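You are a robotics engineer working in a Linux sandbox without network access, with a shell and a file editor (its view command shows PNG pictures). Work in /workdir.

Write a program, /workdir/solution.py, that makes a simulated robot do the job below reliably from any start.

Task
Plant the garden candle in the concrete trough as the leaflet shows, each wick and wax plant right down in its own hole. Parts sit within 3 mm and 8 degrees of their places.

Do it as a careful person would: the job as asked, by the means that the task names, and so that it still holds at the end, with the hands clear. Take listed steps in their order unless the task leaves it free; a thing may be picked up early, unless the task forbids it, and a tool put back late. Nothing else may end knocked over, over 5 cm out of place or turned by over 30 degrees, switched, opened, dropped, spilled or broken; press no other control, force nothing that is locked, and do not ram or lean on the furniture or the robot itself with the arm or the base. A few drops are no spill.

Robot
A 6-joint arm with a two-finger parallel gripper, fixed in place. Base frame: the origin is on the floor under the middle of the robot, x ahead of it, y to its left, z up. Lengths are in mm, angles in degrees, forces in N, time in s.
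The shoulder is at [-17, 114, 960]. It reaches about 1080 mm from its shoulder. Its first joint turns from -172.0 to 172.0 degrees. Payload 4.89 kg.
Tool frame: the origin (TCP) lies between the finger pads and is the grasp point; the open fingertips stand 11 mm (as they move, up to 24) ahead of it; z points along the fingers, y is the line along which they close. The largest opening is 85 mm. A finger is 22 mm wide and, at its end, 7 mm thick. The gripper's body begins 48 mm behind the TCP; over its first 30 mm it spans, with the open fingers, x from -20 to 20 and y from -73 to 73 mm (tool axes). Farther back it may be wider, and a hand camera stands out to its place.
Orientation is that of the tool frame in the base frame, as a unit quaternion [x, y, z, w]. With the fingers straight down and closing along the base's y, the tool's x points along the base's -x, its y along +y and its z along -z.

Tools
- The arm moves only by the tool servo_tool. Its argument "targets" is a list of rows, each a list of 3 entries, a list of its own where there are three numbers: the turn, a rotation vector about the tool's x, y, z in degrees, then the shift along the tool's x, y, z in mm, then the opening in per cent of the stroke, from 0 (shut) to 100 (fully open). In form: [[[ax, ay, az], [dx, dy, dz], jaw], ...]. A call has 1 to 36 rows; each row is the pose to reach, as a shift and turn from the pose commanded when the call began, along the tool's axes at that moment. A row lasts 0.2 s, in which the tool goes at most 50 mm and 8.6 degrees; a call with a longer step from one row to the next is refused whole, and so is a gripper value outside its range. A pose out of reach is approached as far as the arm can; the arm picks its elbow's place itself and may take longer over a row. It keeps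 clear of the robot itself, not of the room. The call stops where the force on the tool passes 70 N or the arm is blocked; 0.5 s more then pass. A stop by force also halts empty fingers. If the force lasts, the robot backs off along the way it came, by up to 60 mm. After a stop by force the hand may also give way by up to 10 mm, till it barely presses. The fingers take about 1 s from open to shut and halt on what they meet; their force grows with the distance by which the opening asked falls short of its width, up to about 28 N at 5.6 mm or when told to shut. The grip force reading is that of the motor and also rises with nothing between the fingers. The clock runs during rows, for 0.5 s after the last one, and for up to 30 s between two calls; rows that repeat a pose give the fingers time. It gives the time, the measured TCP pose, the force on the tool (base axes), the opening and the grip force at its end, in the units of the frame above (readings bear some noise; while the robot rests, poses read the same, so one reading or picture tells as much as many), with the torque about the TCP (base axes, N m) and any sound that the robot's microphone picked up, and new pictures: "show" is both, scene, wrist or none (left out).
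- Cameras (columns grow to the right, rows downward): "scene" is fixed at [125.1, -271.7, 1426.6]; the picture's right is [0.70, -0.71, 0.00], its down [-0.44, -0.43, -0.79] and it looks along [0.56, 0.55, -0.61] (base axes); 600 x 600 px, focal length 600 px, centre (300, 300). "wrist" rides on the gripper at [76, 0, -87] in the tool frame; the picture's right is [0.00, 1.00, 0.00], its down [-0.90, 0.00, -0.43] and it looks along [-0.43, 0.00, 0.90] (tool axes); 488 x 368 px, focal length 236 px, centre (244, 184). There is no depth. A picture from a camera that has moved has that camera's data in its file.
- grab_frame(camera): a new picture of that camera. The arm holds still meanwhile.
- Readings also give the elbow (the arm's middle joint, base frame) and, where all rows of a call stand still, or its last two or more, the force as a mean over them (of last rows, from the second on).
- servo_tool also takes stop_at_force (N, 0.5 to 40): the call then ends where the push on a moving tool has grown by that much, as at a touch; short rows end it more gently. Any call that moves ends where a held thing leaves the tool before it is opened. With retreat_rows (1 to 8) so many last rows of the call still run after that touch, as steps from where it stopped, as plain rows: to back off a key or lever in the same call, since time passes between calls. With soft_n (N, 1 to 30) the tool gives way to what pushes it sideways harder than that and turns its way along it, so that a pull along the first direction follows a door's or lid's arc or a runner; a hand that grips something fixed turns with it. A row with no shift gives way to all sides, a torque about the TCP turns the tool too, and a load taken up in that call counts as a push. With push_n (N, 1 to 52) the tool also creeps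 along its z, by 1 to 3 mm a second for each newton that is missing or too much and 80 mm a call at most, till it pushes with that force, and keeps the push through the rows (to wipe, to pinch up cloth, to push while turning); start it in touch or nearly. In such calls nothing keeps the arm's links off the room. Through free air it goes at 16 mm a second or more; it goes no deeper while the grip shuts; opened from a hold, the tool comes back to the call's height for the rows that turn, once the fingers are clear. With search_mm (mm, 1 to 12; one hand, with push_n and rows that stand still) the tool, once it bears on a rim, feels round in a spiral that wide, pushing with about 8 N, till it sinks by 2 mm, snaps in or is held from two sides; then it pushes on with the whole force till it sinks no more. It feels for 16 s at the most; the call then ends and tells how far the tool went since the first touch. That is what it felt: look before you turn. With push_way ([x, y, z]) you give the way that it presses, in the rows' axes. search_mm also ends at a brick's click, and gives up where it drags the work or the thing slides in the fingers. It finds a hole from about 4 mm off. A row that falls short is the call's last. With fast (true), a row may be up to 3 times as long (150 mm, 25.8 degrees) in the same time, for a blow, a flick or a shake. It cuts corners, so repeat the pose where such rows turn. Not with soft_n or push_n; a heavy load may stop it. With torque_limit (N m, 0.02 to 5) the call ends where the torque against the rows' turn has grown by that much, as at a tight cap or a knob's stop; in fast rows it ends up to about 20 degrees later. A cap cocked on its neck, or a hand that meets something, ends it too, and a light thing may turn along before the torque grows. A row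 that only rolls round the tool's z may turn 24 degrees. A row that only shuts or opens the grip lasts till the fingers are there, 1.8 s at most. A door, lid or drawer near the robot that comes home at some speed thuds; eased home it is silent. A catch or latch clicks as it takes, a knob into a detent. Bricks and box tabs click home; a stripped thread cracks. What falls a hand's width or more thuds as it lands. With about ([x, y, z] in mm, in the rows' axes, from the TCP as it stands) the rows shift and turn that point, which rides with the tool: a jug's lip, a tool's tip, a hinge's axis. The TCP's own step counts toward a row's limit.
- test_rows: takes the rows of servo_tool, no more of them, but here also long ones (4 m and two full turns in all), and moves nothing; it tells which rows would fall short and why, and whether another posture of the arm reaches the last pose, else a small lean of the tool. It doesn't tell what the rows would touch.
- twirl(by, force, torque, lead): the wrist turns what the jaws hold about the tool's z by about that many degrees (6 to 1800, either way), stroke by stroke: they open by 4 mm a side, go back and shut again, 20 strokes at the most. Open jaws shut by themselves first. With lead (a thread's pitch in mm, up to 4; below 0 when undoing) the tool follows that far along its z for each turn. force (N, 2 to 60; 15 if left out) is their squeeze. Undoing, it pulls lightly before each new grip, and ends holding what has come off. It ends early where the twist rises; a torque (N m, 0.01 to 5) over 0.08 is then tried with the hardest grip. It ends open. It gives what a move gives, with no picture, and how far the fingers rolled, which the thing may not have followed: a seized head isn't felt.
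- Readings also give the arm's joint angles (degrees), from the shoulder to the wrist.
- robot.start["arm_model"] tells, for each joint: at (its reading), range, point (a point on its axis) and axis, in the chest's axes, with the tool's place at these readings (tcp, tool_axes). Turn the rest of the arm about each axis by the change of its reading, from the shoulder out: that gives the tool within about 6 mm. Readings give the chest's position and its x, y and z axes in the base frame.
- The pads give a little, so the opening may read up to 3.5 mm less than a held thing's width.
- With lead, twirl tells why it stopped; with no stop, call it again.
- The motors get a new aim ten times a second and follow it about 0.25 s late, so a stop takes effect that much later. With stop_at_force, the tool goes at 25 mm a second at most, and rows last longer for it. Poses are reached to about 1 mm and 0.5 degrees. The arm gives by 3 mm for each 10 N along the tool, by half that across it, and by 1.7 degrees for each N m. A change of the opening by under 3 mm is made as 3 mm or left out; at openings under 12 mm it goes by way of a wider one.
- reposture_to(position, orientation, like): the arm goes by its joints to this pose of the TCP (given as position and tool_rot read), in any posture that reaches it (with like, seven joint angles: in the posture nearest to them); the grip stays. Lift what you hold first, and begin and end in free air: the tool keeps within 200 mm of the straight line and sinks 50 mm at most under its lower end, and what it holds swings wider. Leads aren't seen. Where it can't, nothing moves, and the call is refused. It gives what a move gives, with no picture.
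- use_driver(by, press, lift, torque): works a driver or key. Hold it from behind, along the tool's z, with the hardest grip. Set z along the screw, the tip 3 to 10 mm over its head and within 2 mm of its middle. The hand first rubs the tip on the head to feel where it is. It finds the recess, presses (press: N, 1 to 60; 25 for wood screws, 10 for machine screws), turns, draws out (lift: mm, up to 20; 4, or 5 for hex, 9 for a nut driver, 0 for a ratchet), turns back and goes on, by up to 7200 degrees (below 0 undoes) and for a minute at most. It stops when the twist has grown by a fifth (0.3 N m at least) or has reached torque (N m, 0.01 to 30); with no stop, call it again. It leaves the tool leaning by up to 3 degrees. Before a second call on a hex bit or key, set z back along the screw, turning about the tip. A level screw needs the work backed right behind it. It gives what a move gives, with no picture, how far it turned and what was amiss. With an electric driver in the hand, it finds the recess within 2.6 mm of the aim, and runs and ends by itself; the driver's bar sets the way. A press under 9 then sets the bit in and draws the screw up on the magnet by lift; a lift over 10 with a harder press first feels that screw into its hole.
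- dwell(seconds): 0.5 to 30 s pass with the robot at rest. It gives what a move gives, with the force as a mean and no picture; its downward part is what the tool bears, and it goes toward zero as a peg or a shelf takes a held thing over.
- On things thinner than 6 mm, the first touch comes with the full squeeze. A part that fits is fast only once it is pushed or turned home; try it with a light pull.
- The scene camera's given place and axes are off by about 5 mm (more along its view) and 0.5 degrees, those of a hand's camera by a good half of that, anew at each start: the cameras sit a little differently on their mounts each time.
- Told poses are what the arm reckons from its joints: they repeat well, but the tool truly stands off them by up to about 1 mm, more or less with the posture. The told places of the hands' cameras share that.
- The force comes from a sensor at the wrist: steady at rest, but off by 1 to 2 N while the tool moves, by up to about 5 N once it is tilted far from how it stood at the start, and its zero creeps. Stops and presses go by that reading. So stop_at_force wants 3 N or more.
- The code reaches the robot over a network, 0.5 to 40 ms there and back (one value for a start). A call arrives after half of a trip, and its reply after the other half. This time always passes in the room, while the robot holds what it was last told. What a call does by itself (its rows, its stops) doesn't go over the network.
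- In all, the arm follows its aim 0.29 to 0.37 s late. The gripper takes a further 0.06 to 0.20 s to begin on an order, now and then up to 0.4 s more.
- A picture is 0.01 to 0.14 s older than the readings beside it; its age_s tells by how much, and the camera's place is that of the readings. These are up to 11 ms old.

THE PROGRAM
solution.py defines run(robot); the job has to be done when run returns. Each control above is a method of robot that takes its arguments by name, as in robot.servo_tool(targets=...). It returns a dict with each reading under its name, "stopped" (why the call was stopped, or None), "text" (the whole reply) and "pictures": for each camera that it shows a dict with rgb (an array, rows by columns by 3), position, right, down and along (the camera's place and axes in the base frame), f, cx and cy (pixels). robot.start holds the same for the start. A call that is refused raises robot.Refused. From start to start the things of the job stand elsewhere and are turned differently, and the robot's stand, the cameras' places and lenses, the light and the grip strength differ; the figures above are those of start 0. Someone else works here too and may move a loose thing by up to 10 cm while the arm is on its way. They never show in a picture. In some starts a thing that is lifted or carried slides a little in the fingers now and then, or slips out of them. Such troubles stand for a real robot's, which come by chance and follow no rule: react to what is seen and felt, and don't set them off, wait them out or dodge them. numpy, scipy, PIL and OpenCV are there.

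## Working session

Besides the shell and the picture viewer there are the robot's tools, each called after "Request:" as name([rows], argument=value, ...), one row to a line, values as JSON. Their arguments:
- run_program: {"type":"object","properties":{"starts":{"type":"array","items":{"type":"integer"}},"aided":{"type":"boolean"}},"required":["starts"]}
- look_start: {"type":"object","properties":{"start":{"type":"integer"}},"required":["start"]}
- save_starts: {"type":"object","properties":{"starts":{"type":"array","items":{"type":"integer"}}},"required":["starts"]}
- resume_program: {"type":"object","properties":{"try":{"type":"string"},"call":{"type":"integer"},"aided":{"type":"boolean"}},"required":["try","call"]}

Start 0 reads:
clock: 0.0
position: [414.1, 401.7, 1013.3]
tool_rot: [0.0, 1.0, 0.0, 0.0]
ft_force: [0.0, 0.0, 0.0]
torque: [0.0, 0.0, 0.0]
width: 85.1
finger_force: 0.0
joint angles: [34.1, 6.4, 0.0, 102.5, 108.9, 90.0, 34.1]
elbow: [95.1, 32.0, 1382.0]
chest position: [0.0, 0.1, 959.9]
chest axes: [[1.0, 0.0, 0.0], [0.0, 1.0, 0.0], [0.0, 0.0, 1.0]]
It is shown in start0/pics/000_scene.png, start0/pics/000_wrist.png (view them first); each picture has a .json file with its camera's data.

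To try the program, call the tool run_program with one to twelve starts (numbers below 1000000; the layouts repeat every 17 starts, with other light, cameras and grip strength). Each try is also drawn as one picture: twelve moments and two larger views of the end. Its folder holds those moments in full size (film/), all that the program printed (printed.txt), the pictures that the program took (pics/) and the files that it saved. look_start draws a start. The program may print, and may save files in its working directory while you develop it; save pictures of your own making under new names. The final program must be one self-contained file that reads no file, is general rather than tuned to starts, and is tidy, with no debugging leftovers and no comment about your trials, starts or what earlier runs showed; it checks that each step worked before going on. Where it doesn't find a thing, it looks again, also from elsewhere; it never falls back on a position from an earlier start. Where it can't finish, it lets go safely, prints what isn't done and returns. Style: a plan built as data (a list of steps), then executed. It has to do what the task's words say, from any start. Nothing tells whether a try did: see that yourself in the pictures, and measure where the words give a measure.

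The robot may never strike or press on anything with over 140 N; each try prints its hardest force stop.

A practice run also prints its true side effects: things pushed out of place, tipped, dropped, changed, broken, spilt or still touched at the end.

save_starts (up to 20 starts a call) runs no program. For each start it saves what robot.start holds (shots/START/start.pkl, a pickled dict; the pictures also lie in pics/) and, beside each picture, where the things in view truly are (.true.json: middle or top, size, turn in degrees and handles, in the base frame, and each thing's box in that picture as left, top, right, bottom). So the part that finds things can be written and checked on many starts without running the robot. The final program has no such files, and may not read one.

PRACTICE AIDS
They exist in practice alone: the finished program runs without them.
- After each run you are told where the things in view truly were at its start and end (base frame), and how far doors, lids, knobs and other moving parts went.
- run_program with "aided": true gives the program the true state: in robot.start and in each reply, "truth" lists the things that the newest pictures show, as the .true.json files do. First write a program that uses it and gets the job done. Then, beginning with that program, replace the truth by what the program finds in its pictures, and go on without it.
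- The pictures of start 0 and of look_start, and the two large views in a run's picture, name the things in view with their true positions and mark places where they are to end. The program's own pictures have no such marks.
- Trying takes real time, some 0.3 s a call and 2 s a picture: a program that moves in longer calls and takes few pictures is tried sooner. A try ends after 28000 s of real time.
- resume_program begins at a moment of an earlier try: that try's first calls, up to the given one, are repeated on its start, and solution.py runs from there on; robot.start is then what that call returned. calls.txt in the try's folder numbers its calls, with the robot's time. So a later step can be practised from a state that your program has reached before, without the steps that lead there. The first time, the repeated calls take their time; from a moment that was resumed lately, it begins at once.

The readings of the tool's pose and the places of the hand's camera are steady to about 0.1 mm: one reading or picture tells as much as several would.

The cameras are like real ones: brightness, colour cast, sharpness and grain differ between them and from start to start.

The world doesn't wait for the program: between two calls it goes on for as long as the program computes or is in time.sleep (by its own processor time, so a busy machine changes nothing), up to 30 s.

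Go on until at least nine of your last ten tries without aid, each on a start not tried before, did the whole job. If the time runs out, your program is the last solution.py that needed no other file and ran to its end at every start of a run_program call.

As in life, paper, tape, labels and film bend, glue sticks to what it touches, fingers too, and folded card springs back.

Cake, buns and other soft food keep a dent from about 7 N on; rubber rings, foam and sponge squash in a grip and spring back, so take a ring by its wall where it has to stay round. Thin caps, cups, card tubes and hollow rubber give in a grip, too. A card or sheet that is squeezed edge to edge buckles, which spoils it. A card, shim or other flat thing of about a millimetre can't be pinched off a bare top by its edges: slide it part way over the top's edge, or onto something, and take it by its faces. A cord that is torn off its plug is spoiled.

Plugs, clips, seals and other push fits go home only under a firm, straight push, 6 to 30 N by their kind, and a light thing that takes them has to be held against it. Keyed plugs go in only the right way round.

```bash
cd /workdir; ls -laR . | head -50; cat start0/pics/*.json
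```

```text
.:
total 16
drwxr-xr-x  4 agent agent 4096 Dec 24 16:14 .
drwxr-xr-x 22 root  root  4096 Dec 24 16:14 ..
drwxr-xr-x  2 agent agent 4096 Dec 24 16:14 pics
drwxr-xr-x  3 agent agent 4096 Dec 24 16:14 start0

./pics:
total 8
drwxr-xr-x 2 agent agent 4096 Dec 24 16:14 .
drwxr-xr-x 4 agent agent 4096 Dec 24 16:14 ..

./start0:
total 12
drwxr-xr-x 3 agent agent 4096 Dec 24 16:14 .
drwxr-xr-x 4 agent agent 4096 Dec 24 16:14 ..
drwxr-xr-x 2 agent agent 4096 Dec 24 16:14 pics

./start0/pics:
total 828
drwxr-xr-x 2 agent agent   4096 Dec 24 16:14 .
drwxr-xr-x 3 agent agent   4096 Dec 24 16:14 ..
-rw-r--r-- 1 agent agent    197 Jan  1  1970 000_scene.json
-rw-r--r-- 1 agent agent 574882 Jan  1  1970 000_scene.png
-rw-r--r-- 1 agent agent    195 Jan  1  1970 000_wrist.json
-rw-r--r-- 1 agent agent 252129 Jan  1  1970 000_wrist.png
{"position": [125.1, -271.7, 1426.6], "right": [0.6993, -0.7148, 0.0], "down": [-0.4393, -0.4298, -0.7889], "along": [0.5639, 0.5516, -0.6146], "f": 600.5, "cx": 300.0, "cy": 300.0, "age_s": 0.032}{"position": [337.6, 402.0, 1100.7], "right": [-0.0017, 1.0, -0.0008], "down": [0.9031, 0.0019, 0.4294], "along": [0.4294, -0.0001, -0.9031], "f": 236.1, "cx": 244.0, "cy": 184.0, "age_s": 0.041}
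```

View /workdir/start0/pics/000_scene.png

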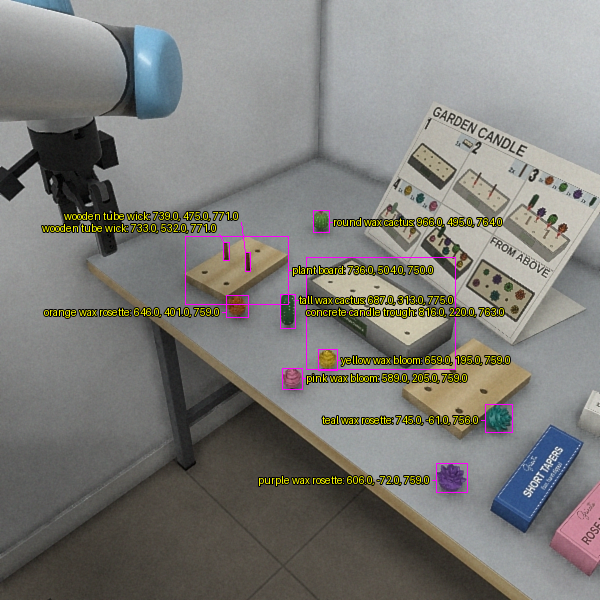

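View /workdir/start0/pics/000_wrist.png

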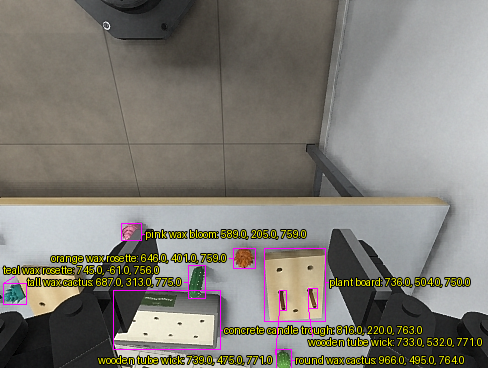

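Request:
save_starts(starts=[0,1,2,3,4,5,6,7,8,9,10,11,12,13,14,15,16])

```text
shots/0: start.pkl, pics/000_scene.true.json, pics/000_wrist.true.json
shots/1: start.pkl, pics/000_scene.true.json, pics/000_wrist.true.json
shots/2: start.pkl, pics/000_scene.true.json, pics/000_wrist.true.json
shots/3: start.pkl, pics/000_scene.true.json, pics/000_wrist.true.json
shots/4: start.pkl, pics/000_scene.true.json, pics/000_wrist.true.json
shots/5: start.pkl, pics/000_scene.true.json, pics/000_wrist.true.json
shots/6: start.pkl, pics/000_scene.true.json, pics/000_wrist.true.json
shots/7: start.pkl, pics/000_scene.true.json, pics/000_wrist.true.json
shots/8: start.pkl, pics/000_scene.true.json, pics/000_wrist.true.json
shots/9: start.pkl, pics/000_scene.true.json, pics/000_wrist.true.json
shots/10: start.pkl, pics/000_scene.true.json, pics/000_wrist.true.json
shots/11: start.pkl, pics/000_scene.true.json, pics/000_wrist.true.json
shots/12: start.pkl, pics/000_scene.true.json, pics/000_wrist.true.json
shots/13: start.pkl, pics/000_scene.true.json, pics/000_wrist.true.json
shots/14: start.pkl, pics/000_scene.true.json, pics/000_wrist.true.json
shots/15: start.pkl, pics/000_scene.true.json, pics/000_wrist.true.json
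shots/16: start.pkl, pics/000_scene.true.json, pics/000_wrist.true.json
```

Request:
look_start(start=1)

```text
clock: 0.0
position: [534.2, 172.0, 997.8]
tool_rot: [0.0, 1.0, 0.0, 0.0]
ft_force: [0.0, 0.0, 0.0]
torque: [0.0, 0.0, 0.0]
width: 85.1
finger_force: 0.0
joint angles: [4.5, 3.0, 0.0, 108.7, 111.7, 90.0, 4.5]
elbow: [82.1, 9.0, 1384.0]
chest position: [-0.0, 0.1, 959.8]
chest axes: [[1.0, 0.0, 0.0], [0.0, 1.0, 0.0], [0.0, 0.0, 1.0]]
pictures: runs/002_start1/pics/000_scene.png, runs/002_start1/pics/000_wrist.png
```

```bash
cd /workdir; ls -R shots/0 runs; cat shots/0/pics/000_scene.true.json; echo; python3 -c "
import pickle
s=pickle.load(open('shots/0/start.pkl','rb'))
for k,v in s.items():
    if k=='pictures':
        for c,p in v.items(): print(c,{a:(b if a!='rgb' else b.shape) for a,b in p.items()})
    else: print(k,v)
"; nproc; free -g; python3 -c "import cv2,scipy,numpy;print(cv2.__version__,scipy.__version__,numpy.__version__)"; pip list 2>/dev/null
```

```text
runs:
002_start1

runs/002_start1:
pics

runs/002_start1/pics:
000_scene.json
000_scene.png
000_wrist.json
000_wrist.png

shots/0:
pics
start.pkl

shots/0/pics:
000_scene.json
000_scene.png
000_scene.true.json
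000_wrist.json
000_wrist.png
000_wrist.true.json
{"time_s": 0.0, "things": [{"name": "concrete candle trough", "centre": [816.0, 220.0, 763.0], "size": [250.0, 120.0, 46.0], "yaw": -95.0, "tilt": 0, "foot_top_z": [740.0, 786.0], "box": [306, 257, 455, 369]}, {"name": "tall wax cactus", "centre": [687.0, 313.0, 775.0], "size": [24.0, 24.0, 71.0], "yaw": 107.0, "tilt": 0, "foot_top_z": [740.0, 811.0], "box": [280, 294, 295, 328]}, {"name": "purple wax rosette", "centre": [606.0, -72.0, 759.0], "size": [38.0, 38.0, 39.0], "yaw": 71.0, "tilt": 0, "foot_top_z": [740.0, 779.0], "box": [436, 463, 467, 492]}, {"name": "round wax cactus", "centre": [966.0, 495.0, 764.0], "size": [34.0, 34.0, 48.0], "yaw": -84.0, "tilt": 0, "foot_top_z": [740.0, 788.0], "box": [313, 210, 329, 232]}, {"name": "orange wax rosette", "centre": [646.0, 401.0, 759.0], "size": [38.0, 38.0, 39.0], "yaw": -171.0, "tilt": 0, "foot_top_z": [740.0, 779.0], "box": [226, 295, 248, 317]}, {"name": "pink wax bloom", "centre": [589.0, 205.0, 759.0], "size": [34.0, 34.0, 39.0], "yaw": 123.0, "tilt": 0, "foot_top_z": [740.0, 779.0], "box": [282, 368, 302, 389]}, {"name": "teal wax rosette", "centre": [745.0, -61.0, 756.0], "size": [40.0, 40.0, 39.0], "yaw": -35.0, "tilt": 46, "foot_top_z": [722.0, 789.0], "box": [485, 404, 512, 432]}, {"name": "yellow wax bloom", "centre": [659.0, 195.0, 759.0], "size": [34.0, 34.0, 39.0], "yaw": -174.0, "tilt": 0, "foot_top_z": [740.0, 779.0], "box": [318, 349, 337, 370]}, {"name": "wooden tube wick", "centre": [733.0, 532.0, 771.0], "size": [8.0, 8.0, 52.0], "yaw": -84.0, "tilt": 0, "foot_top_z": [745.0, 797.0], "box": [223, 242, 229, 260]}, {"name": "wooden tube wick", "centre": [739.0, 475.0, 771.0], "size": [8.0, 8.0, 52.0], "yaw": -84.0, "tilt": 0, "foot_top_z": [745.0, 797.0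], "box": [245, 252, 250, 271]}, {"name": "plant board", "centre": [736.0, 504.0, 750.0], "size": [112.0, 176.0, 20.0], "yaw": -84.0, "tilt": 0, "foot_top_z": [740.0, 760.0], "box": [185, 236, 288, 304]}]}
stopped None
text clock: 0.0
position: [414.1, 401.7, 1013.3]
tool_rot: [0.0, 1.0, 0.0, 0.0]
ft_force: [0.0, 0.0, 0.0]
torque: [0.0, 0.0, 0.0]
width: 85.1
finger_force: 0.0
joint angles: [34.1, 6.4, 0.0, 102.5, 108.9, 90.0, 34.1]
elbow: [95.1, 32.0, 1382.0]
chest position: [0.0, 0.1, 959.9]
chest axes: [[1.0, 0.0, 0.0], [0.0, 1.0, 0.0], [0.0, 0.0, 1.0]]
clock 0.0
position [414.1, 401.7, 1013.3]
tool_rot [0.0, 1.0, 0.0, 0.0]
ft_force [0.0, 0.0, 0.0]
torque [0.0, 0.0, 0.0]
width 85.1
finger_force 0.0
joint angles [34.1, 6.4, 0.0, 102.5, 108.9, 90.0, 34.1]
elbow [95.1, 32.0, 1382.0]
chest position [0.0, 0.1, 959.9]
chest axes [[1.0, 0.0, 0.0], [0.0, 1.0, 0.0], [0.0, 0.0, 1.0]]
scene {'position': array([ 125.1, -271.7, 1426.6]), 'right': array([ 0.6993, -0.7148,  0.    ]), 'down': array([-0.4393, -0.4298, -0.7889]), 'along': array([ 0.5639,  0.5516, -0.6146]), 'f': 600.5, 'cx': 300.0, 'cy': 300.0, 'age_s': 0.032, 'rgb': (600, 600, 3)}
wrist {'position': array([ 337.6,  402. , 1100.7]), 'right': array([-1.7e-03,  1.0e+00, -8.0e-04]), 'down': array([0.9031, 0.0019, 0.4294]), 'along': array([ 4.294e-01, -1.000e-04, -9.031e-01]), 'f': 236.1, 'cx': 244.0, 'cy': 184.0, 'age_s': 0.041, 'rgb': (368, 488, 3)}
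arm_model {'at': [34.13, 6.43, 0.0, 102.48, 108.88, 90.01, 34.08], 'range': [[-170.0, 170.0], [-95.0, 112.0], [0.0, 0.0], [2.0, 164.0], [-66.0, 273.0], [-170.0, 170.0], [-175.0, 175.0]], 'point': [[60.0, 0.0, 0.0], [-17.4, 114.2, 0.0], [-17.4, 114.2, 0.0], [95.5, 32.5, 422.3], [402.4, 240.6, 295.3], [331.2, 345.7, 295.3], [413.9, 401.8, 195.2]], 'axis': [[0.0, 0.0, 1.0], [-0.5611, 0.8278, 0.0], [0.0, 0.0, 0.0], [-0.5611, 0.8278, 0.0], [0.5611, -0.8278, 0.0], [-0.8278, -0.5611, 0.0005], [-0.0003, -0.0004, -1.0]], 'slides': [False, False, False, False, False, False, False], 'tcp': [413.9, 401.7, 53.2], 'tool_axes': [[-1.0, -0.0008, 0.0003], [-0.0008, 1.0, -0.0004], [-0.0003, -0.0004, -1.0]]}
2
               total        used        free      shared  buff/cache   available
Mem:               3           0           3           0           0           3
Swap:              0           0           0
4.12.0 1.16.1 2.3.5
```

View /workdir/runs/002_start1/pics/000_scene.png

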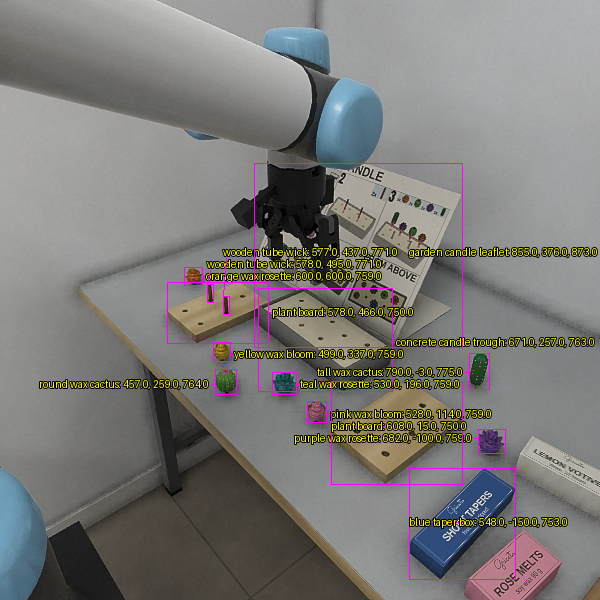

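```bash
cd /workdir; python3 -c "
import json,pickle
for s in range(17):
    d={}
    for c in ['scene','wrist']:
        for t in json.load(open(f'shots/{s}/pics/000_{c}.true.json'))['things']:
            d[(t['name'],tuple(t['centre']))]=t
    st=pickle.load(open(f'shots/{s}/start.pkl','rb'))
    print('==',s,st['position'],st['pictures']['scene']['position'],st['pictures']['scene']['f'],st['pictures']['wrist']['f'],st['chest position'])
    for k,t in sorted(d.items()): print('  ',t['name'],t['centre'],t['size'],t['yaw'],t['tilt'],t['foot_top_z'], {a:b for a,b in t.items() if a not in ['name','centre','size','yaw','tilt','foot_top_z','box']} or '')
"
python3 -c "
from PIL import Image
import pickle
for g in range(5):
    W=Image.new('RGB',(1200,1200))
    for i in range(4):
        s=g*4+i
        if s>16: break
        st=pickle.load(open(f'/workdir/shots/{s}/start.pkl','rb'))
        W.paste(Image.fromarray(st['pictures']['scene']['rgb']),((i%2)*600,(i//2)*600))
    W.save(f'/workdir/pics/sheet{g}.png')
st=pickle.load(open(f'/workdir/shots/0/start.pkl','rb'))
Image.fromarray(st['pictures']['scene']['rgb']).crop((170,90,600,520)).resize((1290,1290),Image.LANCZOS).save('/workdir/pics/z0.png')
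"
```

```text
== 0 [414.1, 401.7, 1013.3] [ 125.1 -271.7 1426.6] 600.5 236.1 [0.0, 0.1, 959.9]
   concrete candle trough [816.0, 220.0, 763.0] [250.0, 120.0, 46.0] -95.0 0 [740.0, 786.0] 
   orange wax rosette [646.0, 401.0, 759.0] [38.0, 38.0, 39.0] -171.0 0 [740.0, 779.0] 
   pink wax bloom [589.0, 205.0, 759.0] [34.0, 34.0, 39.0] 123.0 0 [740.0, 779.0] 
   plant board [736.0, 504.0, 750.0] [112.0, 176.0, 20.0] -84.0 0 [740.0, 760.0] 
   purple wax rosette [606.0, -72.0, 759.0] [38.0, 38.0, 39.0] 71.0 0 [740.0, 779.0] 
   round wax cactus [966.0, 495.0, 764.0] [34.0, 34.0, 48.0] -84.0 0 [740.0, 788.0] 
   tall wax cactus [687.0, 313.0, 775.0] [24.0, 24.0, 71.0] 107.0 0 [740.0, 811.0] 
   teal wax rosette [745.0, -61.0, 756.0] [40.0, 40.0, 39.0] -35.0 46 [722.0, 789.0] 
   wooden tube wick [733.0, 532.0, 771.0] [8.0, 8.0, 52.0] -84.0 0 [745.0, 797.0] 
   wooden tube wick [739.0, 475.0, 771.0] [8.0, 8.0, 52.0] -84.0 0 [745.0, 797.0] 
   yellow wax bloom [659.0, 195.0, 759.0] [34.0, 34.0, 39.0] -174.0 0 [740.0, 779.0] 
== 1 [534.2, 172.0, 997.8] [  88.3 -345.8 1374.8] 548.1 236.1 [-0.0, 0.1, 959.8]
   blue taper box [548.0, -150.0, 753.0] [165.0, 48.0, 26.0] 2.0 0 [740.0, 766.0] 
   concrete candle trough [671.0, 257.0, 763.0] [250.0, 120.0, 46.0] 88.0 0 [740.0, 786.0] 
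   garden candle leaflet [855.0, 376.0, 873.0] [420.0, 193.0, 265.0] -87.0 0 [740.0, 1005.0] 
   orange wax rosette [600.0, 600.0, 759.0] [38.0, 38.0, 39.0] -29.0 0 [740.0, 779.0] 
   pink wax bloom [528.0, 114.0, 759.0] [34.0, 34.0, 39.0] 164.0 0 [740.0, 779.0] 
   plant board [578.0, 466.0, 750.0] [112.0, 176.0, 20.0] -90.0 0 [740.0, 760.0] 
   plant board [608.0, 15.0, 750.0] [112.0, 176.0, 20.0] -90.0 0 [740.0, 760.0] 
   purple wax rosette [682.0, -100.0, 759.0] [38.0, 38.0, 39.0] -25.0 0 [740.0, 779.0] 
   round wax cactus [457.0, 259.0, 764.0] [34.0, 34.0, 48.0] 101.0 0 [740.0, 788.0] 
   tall wax cactus [790.0, -3.0, 775.0] [24.0, 24.0, 71.0] 74.0 0 [740.0, 811.0] 
   teal wax rosette [530.0, 196.0, 759.0] [40.0, 40.0, 39.0] 137.0 0 [740.0, 779.0] 
   wooden tube wick [577.0, 437.0, 771.0] [8.0, 8.0, 52.0] -90.0 0 [745.0, 797.0] 
   wooden tube wick [578.0, 495.0, 771.0] [8.0, 8.0, 52.0] -90.0 0 [745.0, 797.0] 
   yellow wax bloom [499.0, 337.0, 759.0] [34.0, 34.0, 39.0] 102.0 0 [740.0, 779.0] 
== 2 [545.0, 337.1, 1043.2] [-152.2 -478.  1761.7] 824.2 236.1 [-0.1, -0.0, 960.0]
   concrete candle trough [679.0, 255.0, 763.0] [250.0, 120.0, 46.0] -76.0 0 [740.0, 786.0] 
   garden candle leaflet [886.0, 336.0, 873.0] [420.0, 193.0, 265.0] -90.0 0 [740.0, 1005.0] 
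   orange wax rosette [514.0, 524.0, 759.0] [38.0, 38.0, 39.0] -11.0 0 [740.0, 779.0] 
   pink wax bloom [513.0, 233.0, 759.0] [34.0, 34.0, 39.0] 163.0 0 [740.0, 779.0] 
   plant board [658.0, 465.0, 750.0] [112.0, 176.0, 20.0] -90.0 0 [740.0, 760.0] 
   purple wax rosette [601.0, 12.0, 759.0] [38.0, 38.0, 39.0] -138.0 0 [740.0, 779.0] 
   round wax cactus [693.0, 605.0, 764.0] [34.0, 34.0, 48.0] -54.0 0 [740.0, 788.0] 
   tall wax cactus [588.0, 86.0, 775.0] [24.0, 24.0, 71.0] 55.0 0 [740.0, 811.0] 
   teal wax rosette [827.0, -158.0, 760.0] [40.0, 40.0, 39.0] 4.0 137 [731.0, 789.0] 
   wooden tube wick [658.0, 436.0, 771.0] [8.0, 8.0, 52.0] -90.0 0 [745.0, 797.0] 
   wooden tube wick [658.0, 494.0, 771.0] [8.0, 8.0, 52.0] -90.0 0 [745.0, 797.0] 
   yellow wax bloom [598.0, 562.0, 759.0] [34.0, 34.0, 39.0] 115.0 0 [740.0, 779.0] 
== 3 [204.3, 473.0, 1041.6] [ 211.1 -126.5 1655.4] 814.4 236.1 [0.0, 0.2, 960.0]
   concrete candle trough [753.0, 278.0, 763.0] [250.0, 120.0, 46.0] -90.0 0 [740.0, 786.0] 
   orange wax rosette [597.0, 332.0, 759.0] [38.0, 38.0, 39.0] -150.0 0 [740.0, 779.0] 
   pink wax bloom [603.0, -31.0, 759.0] [34.0, 34.0, 39.0] 126.0 0 [740.0, 779.0] 
   purple wax rosette [577.0, 207.0, 759.0] [38.0, 38.0, 39.0] 170.0 0 [740.0, 779.0] 
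   round wax cactus [733.0, 654.0, 759.0] [34.0, 34.0, 48.0] -33.0 121 [726.0, 792.0] 
   tall wax cactus [576.0, 38.0, 775.0] [24.0, 24.0, 71.0] 131.0 0 [740.0, 811.0] 
   teal wax rosette [646.0, 185.0, 759.0] [40.0, 40.0, 39.0] -75.0 0 [740.0, 779.0] 
   wooden tube wick [647.0, 521.0, 771.0] [8.0, 8.0, 52.0] -96.0 0 [745.0, 797.0] 
   wooden tube wick [653.0, 579.0, 771.0] [8.0, 8.0, 52.0] -96.0 0 [745.0, 797.0] 
   yellow wax bloom [585.0, 422.0, 759.0] [34.0, 34.0, 39.0] 75.0 0 [740.0, 779.0] 
== 4 [552.1, -94.7, 1094.1] [  27.4 -292.9 1222.6] 700.8 236.1 [0.0, -0.1, 959.9]
   blue taper box [598.0, -150.0, 753.0] [165.0, 48.0, 26.0] 2.0 0 [740.0, 766.0] Traceback (most recent call last):
  File "<string>", line 10, in <module>
    for k,t in sorted(d.items()): print('  ',t['name'],t['centre'],t['size'],t['yaw'],t['tilt'],t['foot_top_z'], {a:b for a,b in t.items() if a not in ['name','centre','size','yaw','tilt','foot_top_z','box']} or '')
                                                                   ~^^^^^^^^
KeyError: 'size'
```

View /workdir/pics/z0.png

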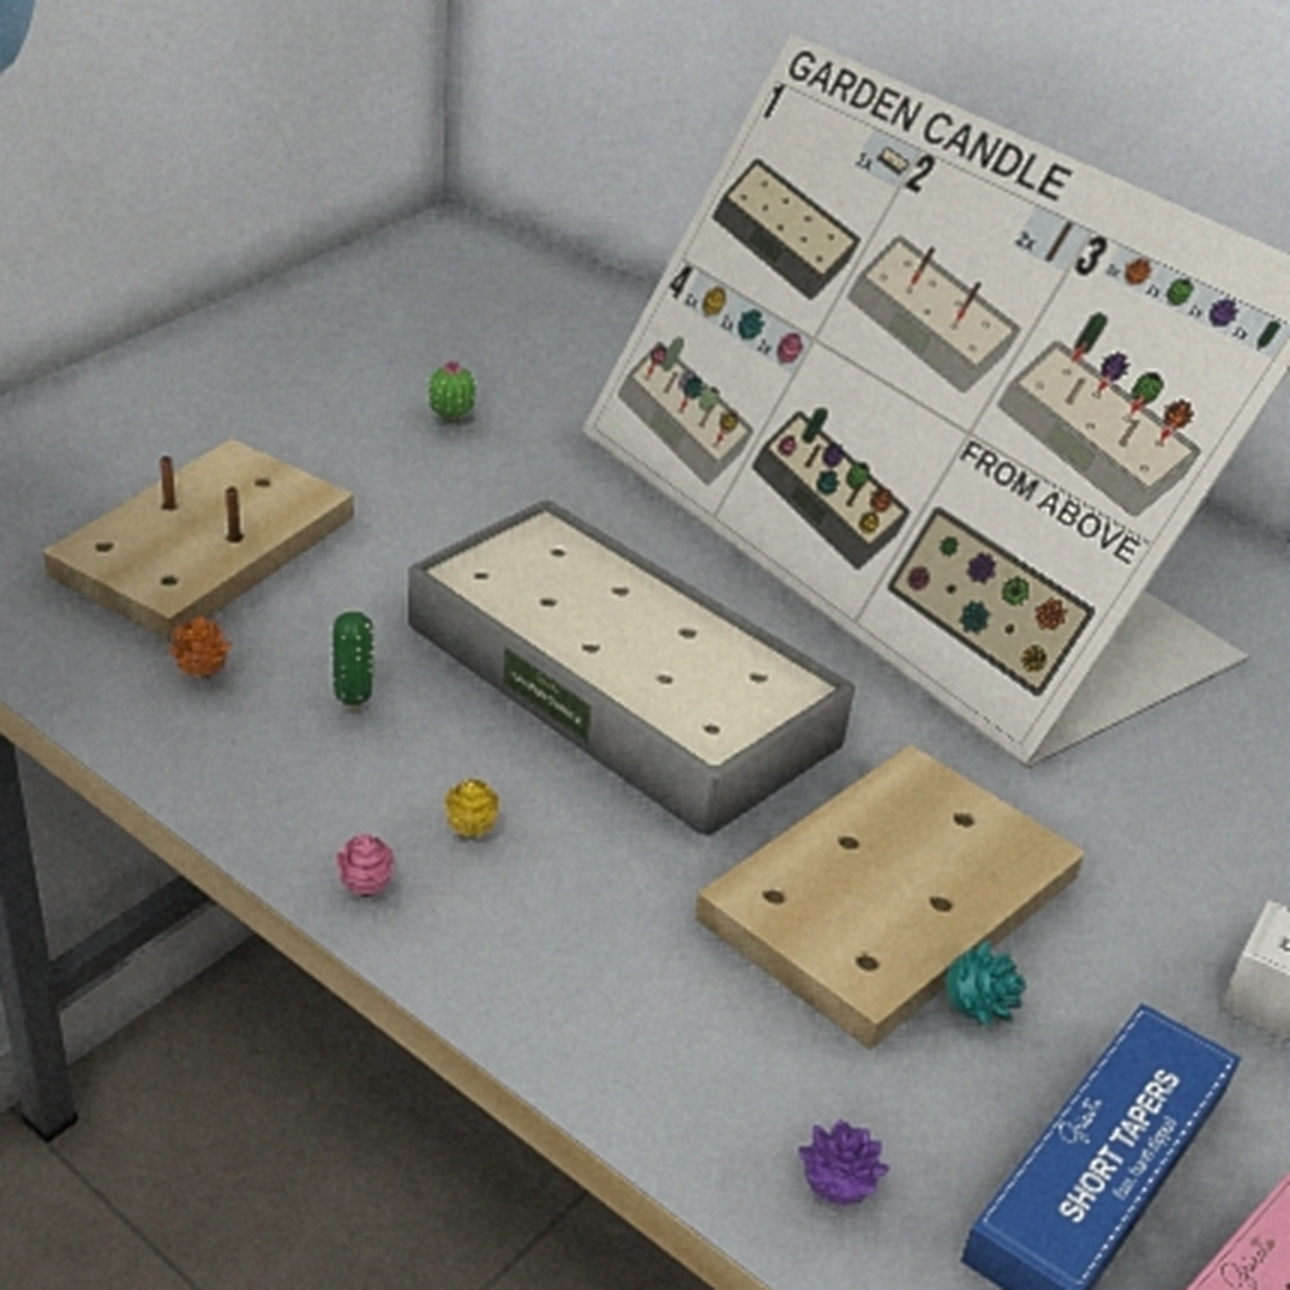

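```bash
cd /workdir; python3 -c "
import json,pickle
for s in range(4,17):
    d={}
    for c in ['scene','wrist']:
        for t in json.load(open(f'shots/{s}/pics/000_{c}.true.json'))['things']:
            d[(t['name'],tuple(t.get('centre',[])))]=t
    st=pickle.load(open(f'shots/{s}/start.pkl','rb'))
    print('==',s,st['position'],st['pictures']['scene']['position'],st['pictures']['scene']['f'],st['pictures']['wrist']['f'])
    for k,t in sorted(d.items()):
        if 'size' not in t: print('  ',t); continue
        print('  ',t['name'],[int(x) for x in t['centre']],int(t['yaw']),t['tilt'],t['foot_top_z'] if t['tilt'] else '', {a:b for a,b in t.items() if a not in ['name','centre','size','yaw','tilt','foot_top_z','box']} or '')
"
```

```text
== 4 [552.1, -94.7, 1094.1] [  27.4 -292.9 1222.6] 700.8 236.1
   blue taper box [598, -150, 753] 2 0  
   {'name': 'brown carton left bottom flap', 'centre': [543.0, -375.0, 748.0], 'handles': [[513.0, -399.0, 749.0]], 'moves': 'turns', 'axis': [0.0, -1.0, 0.03], 'pivot': [581.0, -375.0, 748.0], 'now': 0.0, 'shut_open': [90.0, 0.0], 'box': [34, 91, 130, 135]}
   concrete candle trough [617, 147, 763] 2 0  
   orange wax rosette [703, 306, 759] -14 0  
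   pink melt box [573, -235, 757] -4 0  
   pink wax bloom [522, 260, 759] 128 0  
   plant board [658, 15, 750] -90 0  
   purple wax rosette [645, -79, 759] -14 0  
   round wax cactus [615, 251, 764] 178 0  
   tall wax cactus [740, 251, 775] -100 0  
   teal wax rosette [805, -2, 759] 100 0  
   white votive box [758, -205, 760] -82 0  
   wooden tube wick [573, 457, 771] -74 0  
   wooden tube wick [589, 401, 771] -74 0  
   yellow wax bloom [602, 625, 759] 128 0  
== 5 [559.9, 31.5, 1049.8] [ 252.8  306.8 1734.3] 635.2 236.1
   blue taper box [598, -200, 753] 2 0  
   concrete candle trough [713, 207, 763] -79 0  
   garden candle leaflet [946, 120, 873] -89 0  
   orange wax rosette [715, 532, 759] 176 0  
   pink melt box [573, -285, 757] -4 0  
   pink wax bloom [515, -75, 759] 35 0  
   plant board [658, -35, 750] -90 0  
   purple wax rosette [533, 184, 759] -36 0  
   round wax cactus [524, 313, 764] 25 0  
   tall wax cactus [790, 28, 775] 53 0  
   teal wax rosette [525, 37, 759] 169 0  
   wooden tube wick [658, 386, 771] -90 0  
   wooden tube wick [658, 444, 771] -90 0  
   yellow wax bloom [636, 519, 759] 81 0  
== 6 [560.4, 25.5, 1080.0] [ 433.2  393.4 1804.7] 571.6 236.1
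   blue taper box [648, -150, 753] 2 0  
   concrete candle trough [701, 299, 763] 173 0  
   orange wax rosette [572, 505, 759] 112 0  
   pink melt box [623, -235, 757] -4 0  
   pink wax bloom [566, -59, 759] -77 0  
   plant board [708, 15, 750] -90 0  
   purple wax rosette [730, 150, 759] 130 0  
   round wax cactus [894, 393, 764] -34 0  
   tall wax cactus [815, 154, 775] -169 0  
   teal wax rosette [601, 160, 759] -105 0  
   wooden tube wick [708, 436, 771] -90 0  
   wooden tube wick [708, 494, 771] -90 0  
   yellow wax bloom [692, 631, 759] 162 0  
== 7 [404.4, -184.9, 1053.5] [ 230.1  576.1 1700.9] 559.1 236.1
   blue taper box [648, -150, 753] 2 0  
   {'name': 'brown carton front bottom flap', 'centre': [589.0, -405.0, 742.0], 'handles': [[559.0, -371.0, 742.0]], 'moves': 'turns', 'axis': [0.0, 1.0, 0.0], 'pivot': [627.0, -405.0, 742.0], 'now': 0.0, 'shut_open': [90.0, 0.0], 'box': [75, 198, 186, 231]}
   {'name': 'brown carton left bottom flap', 'centre': [593.0, -375.0, 748.0], 'handles': [[563.0, -399.0, 749.0]], 'moves': 'turns', 'axis': [0.0, -1.0, 0.03], 'pivot': [631.0, -375.0, 748.0], 'now': 0.0, 'shut_open': [90.0, 0.0], 'box': [105, 201, 186, 234]}
   concrete candle trough [769, 260, 763] -90 0  
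   orange wax rosette [712, 612, 759] -156 0  
   pink melt box [623, -235, 757] -4 0  
   pink wax bloom [555, 94, 759] -128 0  
   purple wax rosette [726, -102, 761] 157 157 [734.0, 788.0] 
   round wax cactus [657, 208, 764] 145 0  
   tall wax cactus [818, -104, 775] 102 0  
   teal wax rosette [809, 109, 759] 5 90 [735.0, 784.0] 
   wooden tube wick [743, 512, 771] -82 0  
   wooden tube wick [752, 454, 771] -82 0  
   yellow wax bloom [557, 304, 759] -125 0  
== 8 [391.0, 322.5, 1075.6] [  32.4 -626.1 1560.6] 770.8 236.1
   concrete candle trough [664, 317, 763] 179 0  
   orange wax rosette [518, 473, 759] -29 0  
   pink wax bloom [523, 204, 759] 27 0  
   purple wax rosette [663, 209, 759] 173 0  
   round wax cactus [696, 135, 764] 28 0  
   tall wax cactus [790, 95, 775] 12 0  
   teal wax rosette [552, 115, 759] -111 0  
   wooden tube wick [709, 458, 771] -97 0  
   wooden tube wick [716, 516, 771] -97 0  
   yellow wax bloom [881, 496, 758] 83 131 [730.0, 787.0] 
== 9 [553.9, 85.2, 1078.9] [ 373.5 -450.6 1354.8] 592.7 236.1
   blue taper box [648, -100, 753] 2 0  
   concrete candle trough [700, 236, 763] -172 0  
   orange wax rosette [775, 554, 759] -91 0  
   pink melt box [623, -185, 757] -4 0  
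   pink wax bloom [691, 88, 766] 93 0  
   plant board [749, 57, 750] -92 0  
   purple wax rosette [615, -13, 759] -104 0  
   round wax cactus [610, 561, 764] 180 0  
   tall wax cactus [880, 11, 752] 88 90 [737.0, 766.0] 
   teal wax rosette [557, 57, 759] -176 0  
   wooden tube wick [738, 382, 771] -92 0  
   wooden tube wick [740, 440, 771] -92 0  
   yellow wax bloom [586, 445, 759] -11 0  
== 10 [197.3, 448.7, 1078.8] [ 335.3 -450.4 1405.3] 643.0 236.1
   concrete candle trough [706, 215, 763] -91 0  
   orange wax rosette [531, 397, 759] -16 0  
   pink wax bloom [584, -103, 758] 24 131 [730.0, 787.0] 
   purple wax rosette [504, 220, 759] 170 0  
   round wax cactus [610, 617, 764] -60 0  
   tall wax cactus [610, 243, 775] -18 0  
   teal wax rosette [585, 316, 759] -27 0  
   wooden tube wick [664, 424, 771] -91 0  
   wooden tube wick [665, 482, 771] -91 0  
   yellow wax bloom [724, 360, 759] -174 115 [732.0, 786.0] 
== 11 [549.3, -152.7, 1045.0] [ 396.4  425.8 1790.5] 476.2 236.1
   blue taper box [648, -150, 753] 2 0  
   {'name': 'brown carton left bottom flap', 'centre': [593.0, -375.0, 748.0], 'handles': [[563.0, -399.0, 749.0]], 'moves': 'turns', 'axis': [0.0, -1.0, 0.03], 'pivot': [631.0, -375.0, 748.0], 'now': 0.0, 'shut_open': [90.0, 0.0], 'box': [58, 127, 157, 173]}
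   {'name': 'brown carton left wall', 'centre': [678.0, -375.0, 748.0], 'moves': 'turns', 'axis': [-1.0, 0.0, 0.0], 'pivot': [678.0, -450.0, 749.0], 'now': 2.0, 'shut_open': [90.0, 0.0], 'box': [71, 170, 166, 218]}
   concrete candle trough [772, 243, 763] -89 0  
   orange wax rosette [733, 639, 759] -58 0  
   pink melt box [623, -235, 757] -4 0  
   pink wax bloom [651, 230, 759] 94 0  
   plant board [671, 19, 750] -93 0  
   purple wax rosette [606, 159, 760] -169 134 [729.0, 790.0] 
   round wax cactus [568, 465, 764] -166 0  
   tall wax cactus [803, -31, 752] 87 90 [737.0, 766.0] 
   teal wax rosette [582, -80, 759] 11 0  
   white votive box [808, -205, 760] -82 0  
   wooden tube wick [735, 514, 771] -86 0  
   wooden tube wick [740, 457, 771] -86 0  
   yellow wax bloom [573, 307, 759] 30 0  
== 12 [557.7, 52.0, 1039.3] [  -5.2 -709.  1544.1] 824.2 236.1
   blue taper box [498, -100, 753] 2 0  
   concrete candle trough [544, 302, 763] 97 0  
   garden candle leaflet [818, 292, 873] -90 0  
   orange wax rosette [437, 603, 759] -35 0  
   pink melt box [473, -185, 757] -4 0  
   pink wax bloom [441, 23, 759] -56 0  
   plant board [605, 71, 750] -102 0  
   purple wax rosette [414, 311, 759] -6 0  
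   round wax cactus [661, 409, 764] -104 0  
   tall wax cactus [542, -16, 752] -13 90 [738.0, 766.0] 
   teal wax rosette [639, 201, 760] 162 136 [726.0, 794.0] 
   white votive box [658, -155, 760] -82 0  
   wooden tube wick [558, 486, 771] -90 0  
   wooden tube wick [558, 544, 771] -90 0  
   yellow wax bloom [682, 618, 759] 17 0  
== 13 [600.1, 87.7, 1009.8] [ 426.5  409.2 1829.2] 611.9 236.1
   blue taper box [648, -100, 753] 2 0  
   concrete candle trough [723, 309, 763] -91 0  
   orange wax rosette [566, 425, 759] -118 0  
   pink melt box [623, -185, 757] -4 0  
   pink wax bloom [592, -56, 758] 86 131 [730.0, 787.0] 
   plant board [728, 57, 750] -102 0  
   purple wax rosette [582, 134, 759] -144 0  
   round wax cactus [581, 349, 764] -66 0  
   tall wax cactus [844, 280, 775] 103 0  
   teal wax rosette [739, -50, 760] 137 136 [726.0, 794.0] 
   white votive box [808, -155, 760] -82 0  
   wooden tube wick [711, 483, 771] -89 0  
   wooden tube wick [711, 541, 771] -89 0  
   yellow wax bloom [880, 622, 759] 107 0  
== 14 [286.7, 392.9, 1018.0] [ 284.3 -205.2 1623.1] 660.3 236.1
   concrete candle trough [612, 228, 763] -33 0  
   orange wax rosette [671, 555, 759] 45 0  
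   pink wax bloom [503, -34, 759] -48 0  
   plant board [639, 432, 750] -96 0  
   purple wax rosette [825, -43, 760] 156 134 [729.0, 790.0] 
   round wax cactus [775, 536, 764] 43 0  
   tall wax cactus [519, 56, 775] 22 0  
   teal wax rosette [617, -82, 759] 72 0  
   wooden tube wick [636, 403, 771] -96 0  
   wooden tube wick [643, 461, 771] -96 0  
   yellow wax bloom [518, 555, 759] 123 0  
== 15 [336.1, 292.5, 1042.3] [ 124.7 -504.1 1701.5] 824.2 236.1
   concrete candle trough [605, 393, 763] -165 0  
   orange wax rosette [574, 694, 759] -102 0  
   pink wax bloom [444, 66, 758] 83 131 [730.0, 787.0] 
   plant board [608, 115, 750] -90 0  
   purple wax rosette [516, 229, 759] 67 0  
   round wax cactus [724, 667, 764] -103 0  
   tall wax cactus [692, 216, 775] 171 0  
   teal wax rosette [666, 13, 759] -90 0  
   wooden tube wick [608, 536, 771] -90 0  
   wooden tube wick [608, 594, 771] -90 0  
   yellow wax bloom [723, 533, 759] -54 0  
== 16 [454.3, -57.6, 999.7] [ 373.8 -206.9 1640.4] 637.7 236.1
   blue taper box [648, -150, 753] 2 0  
   {'name': 'brown carton left bottom flap', 'centre': [593.0, -375.0, 748.0], 'handles': [[563.0, -399.0, 749.0]], 'moves': 'turns', 'axis': [0.0, -1.0, 0.03], 'pivot': [631.0, -375.0, 748.0], 'now': 0.0, 'shut_open': [90.0, 0.0], 'box': [0, 192, 104, 232]}
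   concrete candle trough [699, 250, 763] 43 0  
   orange wax rosette [884, 485, 759] -158 0  
   pink melt box [623, -235, 757] -4 0  
   pink wax bloom [795, -81, 759] 141 0  
   plant board [715, 17, 750] -90 0  
   purple wax rosette [723, 154, 760] -140 134 [727.0, 792.0] 
   round wax cactus [568, 525, 764] -178 0  
   tall wax cactus [648, -88, 775] 161 0  
   teal wax rosette [547, -17, 759] -28 0  
   wooden tube wick [708, 436, 771] -90 0  
   wooden tube wick [708, 494, 771] -90 0  
   yellow wax bloom [740, 593, 759] -120 0  
```

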